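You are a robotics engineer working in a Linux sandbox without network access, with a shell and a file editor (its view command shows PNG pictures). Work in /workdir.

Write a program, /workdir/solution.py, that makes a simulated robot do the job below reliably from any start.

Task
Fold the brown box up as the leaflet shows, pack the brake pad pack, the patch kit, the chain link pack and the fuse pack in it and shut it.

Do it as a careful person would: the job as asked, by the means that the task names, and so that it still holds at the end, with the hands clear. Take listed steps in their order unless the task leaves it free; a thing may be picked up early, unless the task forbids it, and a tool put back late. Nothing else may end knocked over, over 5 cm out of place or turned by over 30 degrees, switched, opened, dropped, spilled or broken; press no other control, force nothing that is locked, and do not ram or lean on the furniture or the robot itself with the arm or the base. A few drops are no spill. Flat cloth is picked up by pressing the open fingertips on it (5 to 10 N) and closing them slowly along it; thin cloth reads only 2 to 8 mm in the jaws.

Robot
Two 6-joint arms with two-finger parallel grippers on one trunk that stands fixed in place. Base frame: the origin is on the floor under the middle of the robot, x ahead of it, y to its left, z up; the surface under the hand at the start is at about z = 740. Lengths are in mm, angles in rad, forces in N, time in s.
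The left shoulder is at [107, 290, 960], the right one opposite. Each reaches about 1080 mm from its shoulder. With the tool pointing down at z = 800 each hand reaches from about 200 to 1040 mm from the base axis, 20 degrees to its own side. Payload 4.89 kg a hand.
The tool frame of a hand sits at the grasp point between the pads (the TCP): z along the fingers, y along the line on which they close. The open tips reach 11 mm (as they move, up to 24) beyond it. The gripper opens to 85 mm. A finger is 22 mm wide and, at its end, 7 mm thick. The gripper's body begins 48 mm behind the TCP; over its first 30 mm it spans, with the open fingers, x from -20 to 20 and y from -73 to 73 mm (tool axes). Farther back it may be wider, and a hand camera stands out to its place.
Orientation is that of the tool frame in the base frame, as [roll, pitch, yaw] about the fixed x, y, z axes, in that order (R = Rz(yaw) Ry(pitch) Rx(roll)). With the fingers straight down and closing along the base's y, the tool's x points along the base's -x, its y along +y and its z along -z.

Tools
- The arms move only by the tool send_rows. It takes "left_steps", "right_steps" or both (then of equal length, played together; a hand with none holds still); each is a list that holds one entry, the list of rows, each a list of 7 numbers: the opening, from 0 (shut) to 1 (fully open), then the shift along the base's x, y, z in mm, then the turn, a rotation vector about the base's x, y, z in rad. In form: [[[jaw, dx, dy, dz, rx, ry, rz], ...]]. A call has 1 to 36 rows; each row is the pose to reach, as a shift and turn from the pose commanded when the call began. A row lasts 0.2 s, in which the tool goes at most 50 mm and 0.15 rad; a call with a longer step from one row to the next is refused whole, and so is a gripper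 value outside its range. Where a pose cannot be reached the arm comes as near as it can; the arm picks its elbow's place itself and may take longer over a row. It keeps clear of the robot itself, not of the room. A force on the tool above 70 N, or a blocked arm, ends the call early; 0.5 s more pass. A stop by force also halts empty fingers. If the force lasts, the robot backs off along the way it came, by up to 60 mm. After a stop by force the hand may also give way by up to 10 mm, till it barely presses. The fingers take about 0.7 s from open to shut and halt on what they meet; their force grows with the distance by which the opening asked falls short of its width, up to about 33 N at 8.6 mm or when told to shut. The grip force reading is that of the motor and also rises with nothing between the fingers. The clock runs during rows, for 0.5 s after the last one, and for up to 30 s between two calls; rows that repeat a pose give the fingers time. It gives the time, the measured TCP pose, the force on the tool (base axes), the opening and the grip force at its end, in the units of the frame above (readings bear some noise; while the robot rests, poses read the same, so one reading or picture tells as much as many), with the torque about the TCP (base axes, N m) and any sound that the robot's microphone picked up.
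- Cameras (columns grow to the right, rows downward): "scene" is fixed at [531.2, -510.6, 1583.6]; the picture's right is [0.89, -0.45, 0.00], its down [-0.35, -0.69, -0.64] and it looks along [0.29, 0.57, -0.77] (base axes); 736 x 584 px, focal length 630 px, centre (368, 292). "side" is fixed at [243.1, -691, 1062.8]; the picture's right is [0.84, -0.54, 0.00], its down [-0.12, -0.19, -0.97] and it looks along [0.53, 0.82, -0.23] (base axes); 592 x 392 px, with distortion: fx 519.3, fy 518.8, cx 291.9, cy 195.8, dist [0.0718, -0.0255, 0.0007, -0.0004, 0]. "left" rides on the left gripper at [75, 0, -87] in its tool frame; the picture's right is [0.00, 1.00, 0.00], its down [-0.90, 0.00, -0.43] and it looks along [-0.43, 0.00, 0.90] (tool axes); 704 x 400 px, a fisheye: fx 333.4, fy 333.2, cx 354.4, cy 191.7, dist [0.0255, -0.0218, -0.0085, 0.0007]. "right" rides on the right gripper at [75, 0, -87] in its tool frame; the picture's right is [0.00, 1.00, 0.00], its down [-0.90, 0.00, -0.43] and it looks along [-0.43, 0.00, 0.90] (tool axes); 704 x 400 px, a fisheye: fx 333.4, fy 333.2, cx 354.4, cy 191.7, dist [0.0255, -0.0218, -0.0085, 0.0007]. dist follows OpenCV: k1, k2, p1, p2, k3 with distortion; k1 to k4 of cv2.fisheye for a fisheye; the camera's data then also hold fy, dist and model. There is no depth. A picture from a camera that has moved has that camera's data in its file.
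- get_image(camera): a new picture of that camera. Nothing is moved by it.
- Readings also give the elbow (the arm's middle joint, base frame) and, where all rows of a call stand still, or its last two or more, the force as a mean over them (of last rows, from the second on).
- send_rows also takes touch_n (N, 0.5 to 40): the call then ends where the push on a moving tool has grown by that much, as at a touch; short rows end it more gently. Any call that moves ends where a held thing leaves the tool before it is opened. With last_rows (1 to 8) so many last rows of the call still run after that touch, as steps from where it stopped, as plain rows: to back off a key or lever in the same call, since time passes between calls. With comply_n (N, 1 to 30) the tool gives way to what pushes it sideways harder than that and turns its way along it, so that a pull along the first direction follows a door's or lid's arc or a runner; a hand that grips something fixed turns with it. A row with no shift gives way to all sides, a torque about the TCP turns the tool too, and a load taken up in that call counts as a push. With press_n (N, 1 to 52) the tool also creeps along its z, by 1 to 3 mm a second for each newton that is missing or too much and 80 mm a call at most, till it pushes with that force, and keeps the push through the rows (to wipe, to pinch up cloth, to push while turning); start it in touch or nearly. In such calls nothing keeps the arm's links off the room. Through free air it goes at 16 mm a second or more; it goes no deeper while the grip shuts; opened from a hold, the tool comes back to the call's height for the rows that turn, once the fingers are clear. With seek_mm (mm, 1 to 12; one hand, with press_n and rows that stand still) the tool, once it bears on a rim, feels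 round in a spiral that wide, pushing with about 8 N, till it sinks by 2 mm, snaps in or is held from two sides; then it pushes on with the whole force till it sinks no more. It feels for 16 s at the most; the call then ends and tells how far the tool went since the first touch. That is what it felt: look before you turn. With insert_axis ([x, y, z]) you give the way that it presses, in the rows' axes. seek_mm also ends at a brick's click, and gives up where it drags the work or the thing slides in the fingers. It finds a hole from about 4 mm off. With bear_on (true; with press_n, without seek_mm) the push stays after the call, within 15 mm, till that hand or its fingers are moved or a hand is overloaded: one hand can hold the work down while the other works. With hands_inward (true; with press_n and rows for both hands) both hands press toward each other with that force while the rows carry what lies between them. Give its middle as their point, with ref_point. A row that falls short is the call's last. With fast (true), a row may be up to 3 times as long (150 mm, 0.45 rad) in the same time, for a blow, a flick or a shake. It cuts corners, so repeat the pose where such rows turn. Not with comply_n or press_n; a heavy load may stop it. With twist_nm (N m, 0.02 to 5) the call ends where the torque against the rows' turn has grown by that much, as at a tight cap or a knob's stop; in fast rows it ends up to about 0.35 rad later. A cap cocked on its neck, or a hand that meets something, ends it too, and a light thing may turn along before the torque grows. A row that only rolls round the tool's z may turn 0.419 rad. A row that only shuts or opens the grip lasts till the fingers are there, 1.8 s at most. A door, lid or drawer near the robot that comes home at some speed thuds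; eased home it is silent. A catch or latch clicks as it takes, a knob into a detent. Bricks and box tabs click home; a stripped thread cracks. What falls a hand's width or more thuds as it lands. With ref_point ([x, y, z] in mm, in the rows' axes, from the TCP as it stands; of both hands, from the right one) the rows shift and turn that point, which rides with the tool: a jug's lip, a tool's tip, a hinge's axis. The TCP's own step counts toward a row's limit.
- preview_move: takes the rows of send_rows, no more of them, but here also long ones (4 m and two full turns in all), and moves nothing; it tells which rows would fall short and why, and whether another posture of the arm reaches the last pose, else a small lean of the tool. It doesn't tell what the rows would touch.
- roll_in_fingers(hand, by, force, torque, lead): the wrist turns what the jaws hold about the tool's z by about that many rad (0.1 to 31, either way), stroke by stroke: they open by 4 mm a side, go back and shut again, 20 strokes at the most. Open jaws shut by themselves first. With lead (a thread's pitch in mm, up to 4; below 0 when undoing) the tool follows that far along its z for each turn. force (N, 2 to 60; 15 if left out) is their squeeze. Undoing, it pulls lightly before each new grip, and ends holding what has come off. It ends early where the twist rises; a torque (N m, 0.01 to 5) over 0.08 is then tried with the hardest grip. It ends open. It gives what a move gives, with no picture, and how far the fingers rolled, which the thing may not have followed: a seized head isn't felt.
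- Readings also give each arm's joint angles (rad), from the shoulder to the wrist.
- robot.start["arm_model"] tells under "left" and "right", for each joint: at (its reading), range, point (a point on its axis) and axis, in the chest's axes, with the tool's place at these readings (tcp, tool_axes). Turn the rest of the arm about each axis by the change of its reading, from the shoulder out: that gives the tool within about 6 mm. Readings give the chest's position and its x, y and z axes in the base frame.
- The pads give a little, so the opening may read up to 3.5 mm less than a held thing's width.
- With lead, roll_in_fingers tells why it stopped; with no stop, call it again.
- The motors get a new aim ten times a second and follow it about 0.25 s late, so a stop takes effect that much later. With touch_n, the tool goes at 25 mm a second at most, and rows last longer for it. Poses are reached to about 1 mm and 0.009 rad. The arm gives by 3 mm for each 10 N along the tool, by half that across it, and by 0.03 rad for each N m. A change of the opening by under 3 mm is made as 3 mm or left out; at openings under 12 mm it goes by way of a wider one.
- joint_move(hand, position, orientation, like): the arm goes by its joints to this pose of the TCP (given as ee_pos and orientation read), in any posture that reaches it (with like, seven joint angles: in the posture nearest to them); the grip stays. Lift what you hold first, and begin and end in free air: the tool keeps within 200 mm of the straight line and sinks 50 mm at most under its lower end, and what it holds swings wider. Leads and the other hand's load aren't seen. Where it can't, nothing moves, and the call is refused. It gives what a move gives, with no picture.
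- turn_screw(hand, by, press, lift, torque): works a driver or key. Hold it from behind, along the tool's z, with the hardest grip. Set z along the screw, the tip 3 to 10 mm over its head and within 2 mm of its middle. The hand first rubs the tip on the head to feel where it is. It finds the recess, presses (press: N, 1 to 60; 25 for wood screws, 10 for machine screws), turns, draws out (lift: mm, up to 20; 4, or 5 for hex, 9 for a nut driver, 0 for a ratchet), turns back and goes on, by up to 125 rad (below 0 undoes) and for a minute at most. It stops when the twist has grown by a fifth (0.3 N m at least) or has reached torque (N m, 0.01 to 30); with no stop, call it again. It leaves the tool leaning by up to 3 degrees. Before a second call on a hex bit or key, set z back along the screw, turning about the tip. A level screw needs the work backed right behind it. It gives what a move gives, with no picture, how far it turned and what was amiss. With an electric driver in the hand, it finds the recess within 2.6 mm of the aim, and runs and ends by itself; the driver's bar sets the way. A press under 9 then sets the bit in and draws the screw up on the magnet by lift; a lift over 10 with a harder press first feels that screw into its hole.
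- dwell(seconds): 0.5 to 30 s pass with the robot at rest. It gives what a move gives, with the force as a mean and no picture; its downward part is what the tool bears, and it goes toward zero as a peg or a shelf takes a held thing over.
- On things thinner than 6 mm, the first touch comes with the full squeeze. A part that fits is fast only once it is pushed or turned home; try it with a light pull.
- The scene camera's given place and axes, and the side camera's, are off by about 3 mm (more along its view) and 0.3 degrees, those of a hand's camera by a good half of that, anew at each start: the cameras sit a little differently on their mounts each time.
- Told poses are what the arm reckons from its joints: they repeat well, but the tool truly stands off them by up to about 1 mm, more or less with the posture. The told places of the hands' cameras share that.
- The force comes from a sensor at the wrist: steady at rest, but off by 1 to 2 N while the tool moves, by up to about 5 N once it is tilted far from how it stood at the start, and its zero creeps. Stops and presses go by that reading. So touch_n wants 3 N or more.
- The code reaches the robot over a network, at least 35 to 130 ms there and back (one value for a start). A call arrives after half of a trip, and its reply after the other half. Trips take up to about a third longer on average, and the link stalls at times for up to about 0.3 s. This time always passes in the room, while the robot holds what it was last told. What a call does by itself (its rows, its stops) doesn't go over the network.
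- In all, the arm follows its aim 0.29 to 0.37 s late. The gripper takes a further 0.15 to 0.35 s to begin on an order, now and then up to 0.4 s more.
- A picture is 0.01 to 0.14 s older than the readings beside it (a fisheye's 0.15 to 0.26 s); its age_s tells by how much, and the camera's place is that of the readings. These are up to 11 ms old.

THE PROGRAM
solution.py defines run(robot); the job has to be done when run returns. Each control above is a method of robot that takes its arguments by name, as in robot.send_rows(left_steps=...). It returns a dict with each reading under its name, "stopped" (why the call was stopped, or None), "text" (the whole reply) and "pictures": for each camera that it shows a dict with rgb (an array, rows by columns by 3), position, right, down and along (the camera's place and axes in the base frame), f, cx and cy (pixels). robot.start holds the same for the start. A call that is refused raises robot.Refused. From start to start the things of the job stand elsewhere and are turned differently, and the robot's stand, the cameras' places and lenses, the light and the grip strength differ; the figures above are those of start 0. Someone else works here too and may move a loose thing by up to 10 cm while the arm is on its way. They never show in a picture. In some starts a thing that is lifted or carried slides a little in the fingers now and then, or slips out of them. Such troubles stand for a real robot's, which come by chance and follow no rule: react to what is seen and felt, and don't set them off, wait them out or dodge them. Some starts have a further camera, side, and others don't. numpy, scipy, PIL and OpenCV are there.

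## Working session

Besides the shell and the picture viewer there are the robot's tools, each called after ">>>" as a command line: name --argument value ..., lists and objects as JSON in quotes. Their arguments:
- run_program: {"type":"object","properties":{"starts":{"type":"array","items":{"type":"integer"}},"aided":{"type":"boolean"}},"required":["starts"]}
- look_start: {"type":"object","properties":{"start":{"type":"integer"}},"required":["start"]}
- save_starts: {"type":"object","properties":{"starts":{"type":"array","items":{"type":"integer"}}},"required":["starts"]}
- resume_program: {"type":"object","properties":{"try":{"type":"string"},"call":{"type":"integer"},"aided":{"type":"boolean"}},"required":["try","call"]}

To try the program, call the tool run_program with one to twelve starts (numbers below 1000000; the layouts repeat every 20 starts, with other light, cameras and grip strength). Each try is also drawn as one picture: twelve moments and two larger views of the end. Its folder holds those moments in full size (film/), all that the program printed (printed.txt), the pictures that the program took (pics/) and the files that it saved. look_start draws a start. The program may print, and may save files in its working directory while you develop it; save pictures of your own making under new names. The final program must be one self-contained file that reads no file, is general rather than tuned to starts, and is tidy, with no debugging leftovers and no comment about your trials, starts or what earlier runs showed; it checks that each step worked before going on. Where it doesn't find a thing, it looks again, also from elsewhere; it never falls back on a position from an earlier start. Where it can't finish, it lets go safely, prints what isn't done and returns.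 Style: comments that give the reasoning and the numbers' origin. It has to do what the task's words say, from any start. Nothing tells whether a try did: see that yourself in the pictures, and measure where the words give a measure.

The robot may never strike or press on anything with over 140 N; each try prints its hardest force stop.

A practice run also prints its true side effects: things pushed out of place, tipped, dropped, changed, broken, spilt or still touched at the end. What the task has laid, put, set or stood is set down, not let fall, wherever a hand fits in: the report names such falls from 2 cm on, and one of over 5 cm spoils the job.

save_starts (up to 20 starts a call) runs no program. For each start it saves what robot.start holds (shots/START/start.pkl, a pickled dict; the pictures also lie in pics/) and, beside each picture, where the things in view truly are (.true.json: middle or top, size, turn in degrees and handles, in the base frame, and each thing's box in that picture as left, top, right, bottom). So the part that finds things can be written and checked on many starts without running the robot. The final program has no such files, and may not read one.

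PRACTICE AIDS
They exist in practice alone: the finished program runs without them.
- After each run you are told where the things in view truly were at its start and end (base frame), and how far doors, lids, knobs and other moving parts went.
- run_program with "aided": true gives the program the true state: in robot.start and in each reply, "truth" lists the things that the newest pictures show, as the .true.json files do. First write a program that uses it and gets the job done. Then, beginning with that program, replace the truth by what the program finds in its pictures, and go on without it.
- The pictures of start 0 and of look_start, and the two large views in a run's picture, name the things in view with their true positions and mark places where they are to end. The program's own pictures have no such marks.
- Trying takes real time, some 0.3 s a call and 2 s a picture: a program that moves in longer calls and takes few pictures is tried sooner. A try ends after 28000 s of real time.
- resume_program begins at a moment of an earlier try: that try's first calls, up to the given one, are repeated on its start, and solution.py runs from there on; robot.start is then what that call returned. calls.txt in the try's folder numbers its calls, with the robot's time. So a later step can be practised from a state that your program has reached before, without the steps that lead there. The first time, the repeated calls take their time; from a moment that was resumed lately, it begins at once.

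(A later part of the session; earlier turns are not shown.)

```bash
cd /workdir && cat src/c_motion.py src/d_plan.py
```

```text
# ------------------------------------------------------------------------------------------------
# Moving
# ------------------------------------------------------------------------------------------------

LEFT, RIGHT = 'left', 'right'
OTHER = {LEFT: RIGHT, RIGHT: LEFT}
OPEN = 85.0
FINGER_HALF_WIDTH = 11.0

# The TCP's place, the tool's axes as columns, and the opening.
Pose = namedtuple('Pose', 'position axes opening')


def tip_length(opening):
    """How far the fingertips reach beyond the TCP: their 57.5 mm links swing it from 11 (open) to 24."""
    return 11 + math.sqrt(57.5 ** 2 - (37 - (85.4 - opening) / 2) ** 2) - 44


def tool_axes(camera, lean=(0, 0)):
    """A tool that points down with its camera toward the heading `camera`, then leans its body along x and y."""
    x = np.append(heading(camera), 0)
    return turned((-lean[1], lean[0], 0)) @ np.column_stack([x, np.cross(-UP, x), -UP])


def tip_pose(frame, point, axes, opening=0.0, offset=(0, 0)):
    """The pose that puts the fingertips' middle (or the point `offset` from it, in tool axes) at `point`."""
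    axes = frame.axes @ axes
    return Pose(frame.world(point) - axes @ (*offset, tip_length(opening)), axes, opening)


def raised(pose, height):
    return pose._replace(position=pose.position + UP * height)


def carried(pose, start, end):
    """Where a pose gets to if it goes along with a frame."""
    return Pose(end.world(start.local(pose.position)), end.axes @ start.axes.T @ pose.axes, pose.opening)


def rotation_between(a, b):
    return Rotation.from_matrix(b @ a.T).as_rotvec()


class Arms:
    """Moves the hands along absolute poses."""

    def __init__(self, robot):
        self.robot, self.reply, self.clicks = robot, robot.start, 0
        self.shoulder = {hand: np.array(robot.start['arm_model'][hand]['point'][0][:2]) for hand in OTHER}
        self.aim = {hand: self.measured(hand) for hand in OTHER}

    def measured(self, hand):
        return Pose(np.array(self.reply[f'{hand}_ee_pos'], float),
                    Rotation.from_euler('xyz', self.reply[f'{hand}_orientation']).as_matrix(),
                    float(np.clip(self.reply[f'{hand}_opening'], 0, OPEN)))

    def tip(self, hand, offset=(0, 0)):
        pose = self.measured(hand)
        return pose.position + pose.axes @ (*offset, tip_length(pose.opening))

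    def force(self, hand):
        return np.array(self.reply[f'{hand}_force'], float)

    def settle(self, hand):
        """Count the next rows from where the hand truly is, which takes out the arm's standing error."""
        self.aim[hand] = self.measured(hand)._replace(opening=self.aim[hand].opening)

    def wait(self, seconds):
        self.reply = self.robot.dwell(seconds=seconds)

    def send(self, rows, **options):
        """One call with a list of poses for each hand that moves; returns why it was stopped, if it was."""
        self.reply = self.robot.send_rows(**options, **{f'{hand}_steps': [[
            [float(x) for x in (min(1, pose.opening / OPEN), *(pose.position - self.aim[hand].position),
                                *rotation_between(self.aim[hand].axes, pose.axes))]
            for pose in poses]] for hand, poses in rows.items()})
        self.clicks += self.reply['text'].count('click')
        for hand, poses in rows.items():
            self.aim[hand] = poses[-1]
            if self.reply['stopped'] or 'press_n' in options:
                self.settle(hand)
        return self.reply['stopped']

    def move(self, hand, poses, step=40, turn=0.13, **options):
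        """Go through `poses` by rows of at most `step` mm and `turn` rad; True if a touch ended it."""
        rows, last = [], self.aim[hand]
        for pose in poses:
            shift, swing = pose.position - last.position, rotation_between(last.axes, pose.axes)
            count = max(1, math.ceil(max(np.linalg.norm(shift) / step, np.linalg.norm(swing) / turn)))
            rows += [Pose(last.position + shift * i / count, turned(np.degrees(swing) * i / count) @ last.axes,
                          pose.opening) for i in range(1, count + 1)]
            last = pose
        for start in range(0, len(rows), 36):
            batch = rows[start:start + 36]
            stopped = self.send({hand: batch}, **options)
            if not stopped:
                continue
            if 'left the tool' in stopped:
                # Card that slides off a finger ends a call as a lost load does: the rest is still to do.
                # Whoever carries something checks the opening afterwards.
                row = re.search(r'row (\d+)', stopped)
                rest = rows[start + min(int(row.group(1)) if row else 1, len(batch) - 1):]
                return len(rest) < len(rows) and self.move(hand, rest, step, turn, **options)
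            require('touch_n' in options and 'as was asked' in stopped, f'the {hand} hand was stopped: {stopped}')
            return True
        return False

    def stay(self, hand, rows, opening=None, **options):
        """Keep the pose for some rows, for the fingers to open or shut or for a press to build up."""
        aim = self.aim[hand]
        self.move(hand, [aim if opening is None else aim._replace(opening=opening)] * rows, **options)

    def rise(self, hand, height):
        """Go straight up, at least far enough to undo a press, which leaves the aim up to 8 mm too deep."""
        self.move(hand, [raised(self.aim[hand], max(20, height - self.tip(hand)[2]))])
        self.settle(hand)

    def travel(self, hand, goal, height):
        """Go to `goal` with the fingertips at `height` or above on the way."""
        def lifted(pose):
            return raised(pose, max(0, height - (pose.position + pose.axes[:, 2] * tip_length(pose.opening))[2]))

        def bearing(pose):
            """The camera's heading, counted from the way to the shoulder; the wrist ends 175 from there."""
            home = self.shoulder[hand] - pose.position[:2]
            return wrapped(math.degrees(math.atan2(*pose.axes[1::-1, 0]) - math.atan2(*home[::-1])))

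        start, end = lifted(self.aim[hand]), lifted(goal)
        way = [start, end, goal]
        if abs(bearing(start) - bearing(end)) > 150:
            middle = (start.position + end.position) / 2
            home = math.degrees(math.atan2(*(self.shoulder[hand] - middle[:2])[::-1]))
            way.insert(1, Pose(middle, tool_axes(home + (bearing(start) + bearing(end)) / 2), goal.opening))
        self.move(hand, way + [goal])
        require(np.linalg.norm(self.measured(hand).position - goal.position) < 6, f'the {hand} hand fell short')
        self.settle(hand)


# ------------------------------------------------------------------------------------------------
# Planning
# ------------------------------------------------------------------------------------------------

TABLE = Frame((0, 0, 740), 0)   # the table's height until a fingertip has felt it
WRIST = 242.0                   # from the TCP back to the wrist's middle (arm model)
REACH = 885.0                   # of the wrist from the shoulder's axis; the stretched arm has 919


def wall_gap(wrist, shoulder, wall):
    """Room between the left forearm and the wall on its left, for these wrist places (x, y).

    By the arm model the forearm's end lies 127 mm left of the wrist and 100 mm back along the arm,
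    and its housing adds 65 mm.
    """
    offset = wrist - shoulder
    slant = np.arctan2(offset[..., 1], offset[..., 0]) + np.arcsin(127 / np.maximum(np.linalg.norm(offset, axis=-1), 127))
    return wall - (wrist[..., 1] + 127 * np.cos(slant) - 100 * np.sin(slant) + 65)


def choose_place(box, packs, shoulder, front_edge, wall):
    """The nearby place for the flat blank where all the work is in reach and has room."""
    shift_x, shift_y, yaw = (a.ravel() for a in np.meshgrid(
        np.arange(-240, 41, 10), np.arange(-80, 121, 10), box.yaw + np.arange(-40, 41, 4)))
    origin = box.origin[:2] + np.column_stack([shift_x, shift_y])
    cos, sin = np.cos(np.radians(yaw)), np.sin(np.radians(yaw))
    axes = np.moveaxis(np.array([[cos, -sin], [sin, cos]]), -1, 0)

    def placed(points):
        return origin[:, None] + np.array(points) @ axes.transpose(0, 2, 1)

    def excess(values):
        return np.maximum(values, 0).max(axis=1)

    # Where the wrists stand farthest out, in the box's frame.
    wrists = {LEFT: placed([(165, 15), (135, 125), (45, -130), (0, 300)]), RIGHT: placed([(135, -125), (152, -230), (62, 20)])}
    cost = sum(10 * excess(np.linalg.norm(wrists[hand] - shoulder[hand], axis=-1) - REACH) for hand in wrists)
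    cost += 10 * excess(25 - wall_gap(wrists[LEFT], shoulder[LEFT], wall))
    # The floor and the lid are pressed on, so they must lie on the table; the panels round them may overhang.
    cost += 10 * excess(front_edge + 25 - placed([(-HALF_U, 136), (-HALF_U, -310)])[..., 0])
    # Only the strip that the blank covers now is known to be free. The leaflet may stand right behind
    # it and the fingers work up to 30 mm beyond the far edge, so that edge should come 45 mm nearer.
    far = (placed([(145, 135), (145, -125), (133, -275)]) - box.origin[:2]) @ box.axes[:2, 0] - (145, 145, 133)
    cost += 10 * excess(far) + excess(far + 45)
    cost += 2 * excess((box.origin[:2] - placed([(0, -339)])) @ box.axes[:2, 1] - 339)
    # The packs stay clear of the blank and of the finger that lifts its front end.
    for pack in packs:
        rim = (along_outline(pack.corners()[:4, :2], 15)[0] - origin[:, None]) @ axes
        for half_width, end in ((146, 142), (94, 193), (15, 222)):
            cost += 5 * excess(12 - np.maximum(np.abs(rim[..., 0]) - half_width, rim[..., 1] - end))
    # The arms have most room between them when the box's near side faces the robot.
    cost += 1.5 * np.abs(yaw - 5) + 0.1 * np.hypot(shift_x, shift_y)
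    best = cost.argmin()
    return Frame((*origin[best], box.origin[2]), yaw[best])


# The hand's axes in the pack's frame, the width between the pads, and how awkward that grip is.
Grip = namedtuple('Grip', 'axes width direct cost')
GRIP_PLAY = 6       # between each open pad and the pack
GRIP_HEIGHT = 7     # of the fingertips over the pack's underside


def finger_gap(pack, camera, opening, obstacles):
    """Room between the fingers (13.5 mm thick) round this pack and the nearest obstacle."""
    footprint = [(x, side * (opening / 2 + y), 0) for x in (-12, 0, 12) for y in (0, 13.5) for side in (-1, 1)]
    points = pack.world(np.array(footprint) @ turned(UP * camera).T)
    return min([other.gap_to(points) for other in obstacles], default=math.inf)


def choose_grip(pack, obstacles, shoulder, wall):
    """The best grip for the left hand. It is direct if the pack can go into the box as it is held.

    Near the wall or far out the hand leans, always about the line on which it closes so that the pads
    stay flat on the pack, and away from its camera so that this stays clear of the table.
    """
    home = math.degrees(math.atan2(*(shoulder - pack.origin[:2])[::-1]))
    grips = []
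    for camera in (0, 90, 180, 270):
        across_length = camera % 180 != 0
        width = pack.size[0 if across_length else 1]
        bearing = abs(wrapped(pack.yaw + camera - home))
        crowding = max(0, 2 - finger_gap(pack, camera, width + 2 * GRIP_PLAY, obstacles))
        for lean in range(0, 41, 5):
            axes = tool_axes(camera, -lean * heading(camera))
            wrist = pack.world(-axes[:, 2] * (WRIST + tip_length(width)))[:2]
            misfit = max(0, np.linalg.norm(wrist - shoulder) - REACH - 15, 20 - wall_gap(wrist, shoulder, wall))
            direct = not across_length and lean == 0
            if bearing < 168:
                grips.append(Grip(axes, width, direct,
                                  20 * (misfit + crowding) + 30 * (not direct) + lean + bearing / 10 + width / 10))
    return min(grips, key=lambda grip: grip.cost)


# Two rows 67 mm apart leave room for a finger between the packs and at each wall.
SLOTS = dict(zip(PACKS, ((-38, -30), (38, 37), (-38, 37), (38, -30))))
USABLE = np.array([(-85, -76), (85, 68)])   # of the floor, clear of the lid's wings and flap


def box_walls(box):
    """The four walls, as obstacles for the fingers."""
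    return [Pack(box.world((u, v, 0)), box.yaw, (*size, WALL_HEIGHT)) for u, v, size in (
        (-HALF_U, 0, (3, 176)), (HALF_U, 0, (3, 176)), (0, 83.5, (196, 9)), (0, -84.5, (196, 7)))]


def choose_spot(name, size, box, others, inside):
    """A free spot for a pack: as near as may be to its slot, or else on the table before the front wall."""
    if inside:
        wish, floor, turns = SLOTS[name], CARD, (0, 90)
        us, vs = np.arange(-62, 63, 4), np.arange(-54, 50, 4)
    else:
        wish, floor, turns = (0, 165), 0, (90, 0)
        us, vs = np.arange(-70, 71, 10), np.arange(155, 226, 10)
    spots = sorted([(*wish, turns[0])] + [(u, v, turn) for u in us for v in vs for turn in turns],
                   key=lambda spot: math.dist(spot[:2], wish) + 20 * (spot[2] != turns[0]))
    for u, v, turn in spots:
        spot = Pack(box.world((u, v, floor)), box.yaw + turn, size)
        rim = along_outline(spot.corners()[:4], 10)[0]
        if (all(other.gap_to(rim) > (5 if inside else 25) for other in others)
                and finger_gap(spot, 0, size[1] + 5, others + box_walls(box)) > 2
                and (not inside or lies_within(spot, box, 4))):
            return spot
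    raise Trouble(f'there is no free spot for the {name}')


def lies_within(pack, box, margin=0):
    corners = box.local(pack.corners())[:, :2]
    return bool((corners > USABLE[0] + margin).all() and (corners < USABLE[1] - margin).all())
```

```bash
cd /workdir && sed -n 1,330p src/e_job.py
```

```text
# ------------------------------------------------------------------------------------------------
# The job
# ------------------------------------------------------------------------------------------------

TRIES = 4
STEP_TRIES = 4
CLEAR = 110         # the fingertips' height on the way
OVER_LID = 270      # the same for the right hand while the lid stands up
SLIDE_FORCE = 12    # of each hand; the table's friction is 0.4 of that
CREEP = 6           # s; a crease that is held this long stays at 0.6 of the angle it was bent to

# A pinning hand: where it presses, how its camera is headed, how it leans, and how hard it presses.
# It leans away from the working hand, and the working hand's push passes between its fingertips.
Pin = namedtuple('Pin', 'hand u v camera lean force height opening', defaults=(42, CARD, OPEN))


class Job:
    def __init__(self, robot):
        self.robot, self.arms = robot, Arms(robot)
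        self.cameras, self.packs = {}, {}
        self.box = self.place = self.wall = self.pinned = self.folds_before = None
        self.retrying = False

    def at(self, u, v, z, axes, opening=0.0, offset=(0, 0)):
        return tip_pose(self.box, (u, v, z), axes, opening, offset)

    def travel(self, hand, goal):
        lid_is_up = hand == RIGHT and self.box is not None and self.box.folds['back wall'] > 5
        self.arms.travel(hand, goal, TABLE.origin[2] + (OVER_LID if lid_is_up else CLEAR))

    def go_home(self, hand, u=-40, out=0):
        """Stand out of the other hand's way, with the camera on the box."""
        if hand == LEFT:
            v, z = 190 + out, 170
        elif self.box.folds['back wall'] > 5:
            v, z = -290 - out, OVER_LID
        else:
            v, z = (-400 if self.pinned and self.pinned.v < -HALF_V else -230) - out, 170
        self.travel(hand, self.at(u, v, z, tool_axes(180), OPEN))

    # ---- looking -------------------------------------------------------------------------------

    def picture(self, hand):
        picture = self.robot.get_image(camera=hand)['pictures'][hand]
        if hand not in self.cameras:
            self.cameras[hand] = Camera(picture)
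        return View(picture, self.cameras[hand])

    def survey(self):
        """Find the blank, the packs, the table's front edge and the wall, and choose where to work."""
        views = []
        # From high over the table's front, then from farther out. The left hand stays well right of
        # where it starts, because the wall is not known yet.
        for stations in (((400, 280, 180), (420, -120, 180)), ((600, 250, 150), (620, -150, 210)),
                         ((720, 220, 200), (750, -150, 160))):
            for hand, (x, y, camera) in zip((RIGHT, LEFT), stations[::-1]):
                self.arms.travel(hand, tip_pose(TABLE, (x, y, 300), tool_axes(camera), OPEN), TABLE.origin[2] + 300)
                views.append(self.picture(hand))
            fit = fit_box(views, spot_box(views, Box(TABLE.world((650, 50, 0)), 0), 400, 180), {}, level=True)
            self.box = fit.box
            for name in PACKS:
                self.see_pack(name, views)
            if fit.share > 0.4 and len(self.packs) == len(PACKS):
                break
        require(fit.share > 0.4, 'the flat blank is nowhere to be seen')
        level = self.box.origin[2]
        front_edge, contrast = find_table_edge(views, 0, np.arange(self.box.origin[0] - 60, 200, -2.5),
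                                               np.arange(-400, 560, 10.0), level)
        if contrast < 0.025:    # not seen: all that is known is that the box's floor lies on the table
            front_edge = self.box.origin[0] - HALF_U - 25
        leftmost = max([self.box.origin[1] + 200] + [pack.corners()[:, 1].max() for pack in self.packs.values()])
        left_edge, contrast = find_table_edge(views, 1, np.arange(leftmost, 900, 2.5),
                                              np.arange(front_edge, front_edge + 500, 10.0), level)
        # The wall stands 22 mm beyond the table's left edge.
        self.wall = left_edge + 20 if contrast > 0.025 else max(leftmost + 60, 560)
        self.place = choose_place(self.box, self.packs.values(), self.arms.shoulder, front_edge, self.wall)

    def calibrate(self):
        """Find how the hand cameras sit: views of the flat blank from turned hands must agree."""
        views = []
        for hand, sign in ((LEFT, 1), (RIGHT, -1)):
            for u, v, camera in ((-30, 130 * sign - 60, 180 - 90 * sign), (20, 60 * sign - 75, 180 + 50 * sign)):
                self.travel(hand, self.at(u, v, 190, tool_axes(camera), OPEN))
                views.append(self.picture(hand))
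            self.go_home(hand)
            views.append(self.picture(hand))
        for camera in self.cameras.values():
            camera.mount = np.zeros(6)
        fit = fit_box(views, spot_box(views, self.box, 130, 45), {}, cameras=list(self.cameras.values()))
        require(fit.share > 0.7, 'the views of the blank do not agree')
        self.box = fit.box
        for camera, mount in fit.mounts.items():
            camera.mount = mount

    def see_box(self, views):
        """Take the box's place from these pictures, if they show it."""
        last = self.box
        loose = {name: 4 for name, angle in last.folds.items() if angle}
        fit = max((fit_box(views, guess, loose) for guess in (last, spot_box(views, last, 130, 45))),
                  key=lambda fit: fit.matched)
        if fit.share < 0.4 or fit.spread > 5:
            return False
        # A view of only a part of the outline is less exact than what is known, unless the box has moved.
        if fit.spread < 1.3 or math.dist(fit.box.origin, last.origin) > 3 * fit.spread + 2:
            self.box = Box(fit.box.origin, fit.box.yaw, last.folds)
            for name, pack in self.packs.items():
                if lies_within(pack, last, -10):    # it has gone along with the box
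                    self.packs[name] = Pack(self.box.world(last.local(pack.origin)),
                                            pack.yaw + self.box.yaw - last.yaw, pack.size)
        return True

    def look(self, hand):
        require(self.see_box([self.picture(hand)]), 'the box is not where it was')

    def regain_box(self):
        """Find the box again, from higher and higher up with both hands."""
        for height in (OVER_LID, OVER_LID + 100):
            for hand, v in ((RIGHT, -250), (LEFT, 150)):
                self.travel(hand, self.at(-40, v, height, tool_axes(180), OPEN))
            if self.see_box([self.picture(hand) for hand in OTHER]):
                return
        raise Trouble('the box is nowhere to be seen')

    def see_pack(self, name, views, tolerance=1.5):
        """Take a pack's place from the picture that shows it best, if one shows it well enough."""
        def in_reach(place):
            return np.linalg.norm(place[:2] - self.arms.shoulder[LEFT]) < REACH + 170

        table = self.box.origin[2]
        pack, error, view = min(((*find_pack(view, name, table, in_reach), view) for view in views),
                                key=lambda found: found[1])
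        if pack is not None and (np.abs(self.box.local(pack.origin)[:2]) < (HALF_U, HALF_V)).all():
            pack, error = find_pack(view, name, table + CARD, in_reach)
        if error < tolerance:
            self.packs[name] = pack
        return error < tolerance

    def is_folded(self, hand, folds, least):
        """Look how far the creases have come since the step began; the first must have reached `least`.

        folds: the angles at which the step leaves them when it goes well.
        """
        name, before = next(iter(folds)), self.folds_before
        shares = np.linspace(0, 1.15, 47)
        states = [{crease: before[crease] + share * (angle - before[crease]) for crease, angle in folds.items()}
                  for share in shares]
        self.box = self.box.folded(folds)
        # Shadows and other edges can pass for the panel's in one view, but not in two, and the
        # expected angle gets the benefit of the doubt. The first view keeps the fingers off the panel.
        scores, u = 0.1 * (np.abs(shares - 1) < 0.06), 0.4 * PANELS[name].hinge[0] - 20
        for stand in ((u, 0), (u + 50, 50)):
            self.go_home(hand, *stand)
            view = self.picture(hand)
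            self.see_box([view])
            scores = scores + score_folds(view, [self.box.folded(state) for state in states], name)
            if states[scores.argmax()][name] >= least:
                return True
        self.box = self.box.folded(states[scores.argmax()])
        return False

    def check_folds(self, hand, folds, least):
        name = next(iter(folds))
        require(self.is_folded(hand, folds, least), f'the {name} stands at {self.box.folds[name]:.0f} degrees')

    # ---- holding and placing the box -------------------------------------------------------------

    def land(self, pin):
        """Bring the fingertips down on the card; returns the height at which they met it."""
        axes = tool_axes(pin.camera, pin.lean)
        low_edge = (-FINGER_HALF_WIDTH * np.sign(round(axes[2, 0], 3)), 0)
        self.travel(pin.hand, self.at(pin.u, pin.v, WALL_HEIGHT + 14, axes, pin.opening, low_edge))
        touched = self.arms.move(pin.hand, [self.at(pin.u, pin.v, pin.height - 9, axes, pin.opening, low_edge)],
                                 step=5, touch_n=4)
        height = self.box.local(self.arms.tip(pin.hand, low_edge))[2]
        require(touched and abs(height - pin.height) < 9, f'the {pin.hand} hand did not land on the box')
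        return height

    def pin(self, pin, measure=True):
        """Press the box on the table, and then measure where it lies: now it cannot move any more."""
        if self.pinned == pin:
            return
        self.unpin()
        self.pinned = pin
        self.go_home(OTHER[pin.hand])
        self.land(pin)
        self.arms.stay(pin.hand, 6, press_n=pin.force, bear_on=True, insert_axis=[0, 0, -1])
        if measure:
            expected = self.box
            self.look(OTHER[pin.hand])
            require(math.dist(self.box.local(expected.world((pin.u, pin.v, 0)))[:2], (pin.u, pin.v)) < 9
                    and abs(wrapped(self.box.yaw - expected.yaw)) < 5, 'the box has been moved')

    def unpin(self):
        if self.pinned:
            hand, self.pinned = self.pinned.hand, None
            self.arms.rise(hand, self.box.origin[2] + WALL_HEIGHT + 14)
            self.go_home(hand)

    def slide_to_place(self):
        """Draw the box over the table under the fingertips, which grip card a little better than the table does.

        It takes both hands, as the two fingertips of one are too close together to turn it. They slip
        by about a fifth of the way, so they go that much farther, and what is left is made up next time.
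        """
        for _ in range(TRIES):
            self.pin(Pin(LEFT, 0, 0, 180, (0, 0), force=SLIDE_FORCE))
            # The fingertips' height tells the table's better than the pictures do.
            start = self.box = Box((*self.box.origin[:2], self.arms.tip(LEFT)[2] - CARD + 0.3), self.box.yaw, self.box.folds)
            self.land(Pin(RIGHT, 0, -235, 180, (0, 0)))
            shift, turn = (self.place.origin - start.origin) * (1, 1, 0), self.place.yaw - start.yaw
            rows = min(30, 3 + int((np.linalg.norm(shift) + 4 * abs(turn)) / 8))
            # The first rows stand still for the press to build up.
            way = [Frame(start.origin + shift * share, start.yaw + turn * share)
                   for share in (0, 0, 0, 0, *np.linspace(0, 1.2, rows), 1.2)]
            stopped = self.arms.send({hand: [carried(aim, start, frame) for frame in way]
                                      for hand, aim in self.arms.aim.items()}, press_n=SLIDE_FORCE)
            require(not stopped, f'the hands were stopped: {stopped}')
            self.box = Box(start.origin + shift, self.place.yaw, start.folds)
            self.arms.rise(RIGHT, self.box.origin[2] + WALL_HEIGHT + 14)
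            self.unpin()
            self.go_home(RIGHT)
            self.look(LEFT)
            if self.is_in_place(10, 3):
                return
        require(self.is_in_place(), 'the box does not follow the fingers')

    def is_in_place(self, distance=30, turn=8):
        return (math.dist(self.box.origin[:2], self.place.origin[:2]) < distance
                and abs(wrapped(self.box.yaw - self.place.yaw)) < turn)

    # ---- folding -------------------------------------------------------------------------------

    def lift_panel(self, hand, name, camera, at_crease):
        """Raise a flat panel by its edge, as no finger gets under it.

        The shut fingers are pressed on the cut edge and friction takes it along their arc. Returns the
        poses for the fingers' inner face, by its distance out from the crease and its height.
        """
        panel, axes = PANELS[name], tool_axes(camera)
        crease, length = np.array(at_crease, float), panel.length

        def finger(out, z):
            return self.at(*(crease + panel.out * (out + FINGER_HALF_WIDTH)), z, axes)

        # The edge is 3 mm high, so the height is felt nearby, on the card: beside it there may be no table.
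        self.travel(hand, finger(-28, 14))
        require(self.arms.move(hand, [finger(-28, -3)], step=2, touch_n=3), f'the card at the {name} was not felt')
        low = self.box.local(self.arms.tip(hand))[2] - CARD
        self.arms.move(hand, [finger(-28, length + 10), finger(length + 8, length + 10), finger(length + 8, 28)], step=20)
        self.arms.settle(hand)
        if self.arms.move(hand, [finger(length + 8, low)], step=4, touch_n=6) and self.box.local(self.arms.tip(hand))[2] > 9:
            # A pack lies there; it is nudged out of the way.
            self.arms.move(hand, [finger(length + 8, 40), finger(length - 30, 40), finger(length - 30, 9),
                                  finger(length + 16, 9), finger(length + 8, 9)], step=6)
            self.arms.move(hand, [finger(length + 8, low)], step=4, touch_n=6)
        require(self.box.local(self.arms.tip(hand))[2] < low + 1.5, f'something lies beside the {name}')
        if not self.arms.move(hand, [finger(length - 12, low)], step=3, touch_n=12):
            return finger   # it stands up already
        crease += panel.out * ((self.box.local(self.arms.tip(hand))[:2] - crease) @ panel.out - FINGER_HALF_WIDTH - length)
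        # An arc 7 mm too tight presses with about 20 N through the arm's give. That is built up slowly,
        # as a jolt would drag at the pinning fingers.
        arc = [finger((length - 7) * heading(a)[0] - 1.5 * heading(a / 2)[1], low + (length - 7 + a / 25) * heading(a)[1])
               for a in range(0, 71, 5)]
        self.arms.move(hand, [finger(length - depth, low) for depth in range(1, 8)] + arc, step=8)
        self.arms.wait(2)
        # Let go, the panel stays at about 40 degrees, and the fingers go down behind it.
        self.arms.move(hand, [finger(0.3 * length, length + 12), finger(length + 5, length + 8), finger(length + 5, 8)], step=15)
        return finger

    def fold_panel(self, name, hand, camera, at_crease, pin, deepest, rest):
        """Bend a panel to `deepest` so that it springs back to about `rest`."""
        self.pin(pin)
        finger, length = self.lift_panel(hand, name, camera, at_crease), PANELS[name].length

        def on_panel(angle):
            """The fingers' lower corner on the panel's outer face, near its edge."""
            along = heading(angle)
            return finger(0.82 * length * along[0] + 1.5 * along[1], 1.5 + 0.82 * length * along[1] - 1.5 * along[0])

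        self.arms.move(hand, [finger(0.83 * length, 8), finger(0.66 * length, 0.3 * length), finger(0.42 * length, 0.55 * length),
                              *map(on_panel, (*range(90, deepest, 10), deepest))], step=6)
        self.arms.wait(CREEP)
        self.arms.move(hand, [*map(on_panel, range(deepest - 20, rest - 25, -15)), finger(0.75 * length, 0.8 * length)], step=12)
        # A side wall's ears come down on the neighbouring panels and are bent outward by that.
        ears = {ear: -22 for ear, panel in PANELS.items() if panel.parent == name}
        self.check_folds(hand, {name: rest, **ears}, rest - 14)

    def fold_ear(self, name, hand, pin):
        """Sweep an ear inward with one finger, and pinch it on toward its side wall."""
        self.pin(pin)
        su, sv = np.sign(PANELS[name].hinge)
        axes = tool_axes(90 * sv)

        def finger(inward, beyond, opening):
            """The inner pad `inward` of the side wall, the fingers' middle `beyond` the ear's crease."""
            return self.at(su * (HALF_U - inward + opening / 2), sv * (83.3 + beyond), 18, axes, opening)

        # Folding the side has bent its ears up to 20 degrees outward, so the fingers start beyond that.
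        self.travel(hand, finger(-38, 42, 0))
        # The pinch bends the ear to about 150 degrees, while the outer finger backs the side wall.
        self.arms.move(hand, [finger(-14, 42, 0), finger(10, 42, 50), finger(25, 32, 50), finger(34, 12, 50), finger(34, -15, 50),
                              finger(32, -33, 44), *[finger(25, -33, 26.5)] * 3], step=6)
        self.arms.wait(CREEP)
        self.arms.move(hand, [finger(gap, -33, gap + 1.5) for gap in (*range(25, 66, 5), 65, 65)] + [finger(66, -33, 72)], step=20)
        self.check_folds(hand, {name: 90}, 75)

    def fold_inner_wall(self, pin):
        """Double the inner wall back. That leaves a ridge by which the front wall can be hauled up."""
        self.pin(pin)
        finger = self.lift_panel(LEFT, 'inner wall', 90, (0, 142))
        self.arms.move(LEFT, [finger(40, 8), finger(32, 15), finger(20, 24), finger(0, 26), finger(-26, 26)], step=6)
        self.arms.wait(4)
        self.arms.move(LEFT, [finger(10, 26)], step=12)
        self.check_folds(LEFT, {'inner wall': 78}, 55)

    def haul(self, hand, holding, folds, least, deepest, release):
        """Pinch an upright panel and swing it along; `holding` gives the hand's pose by the first crease's angle."""
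        name = next(iter(folds))
        if self.retrying and self.is_folded(hand, folds, least):
            return
        start = self.box.folds[name]
        # The pinched panel leans away from the box, so the open fingers come down a little farther out.
        wide = holding(start)._replace(opening=55)
        wide = wide._replace(position=wide.position + self.box.axes[:, 1] * 5 * PANELS[name].out[1])
        self.travel(hand, raised(wide, 40))
        require(not self.arms.move(hand, [wide], step=5, touch_n=6), 'a finger landed on the card')
        self.arms.move(hand, [holding(start)] * 6)
        require(self.arms.measured(hand).opening > 0.8, 'the fingers missed the card')
```

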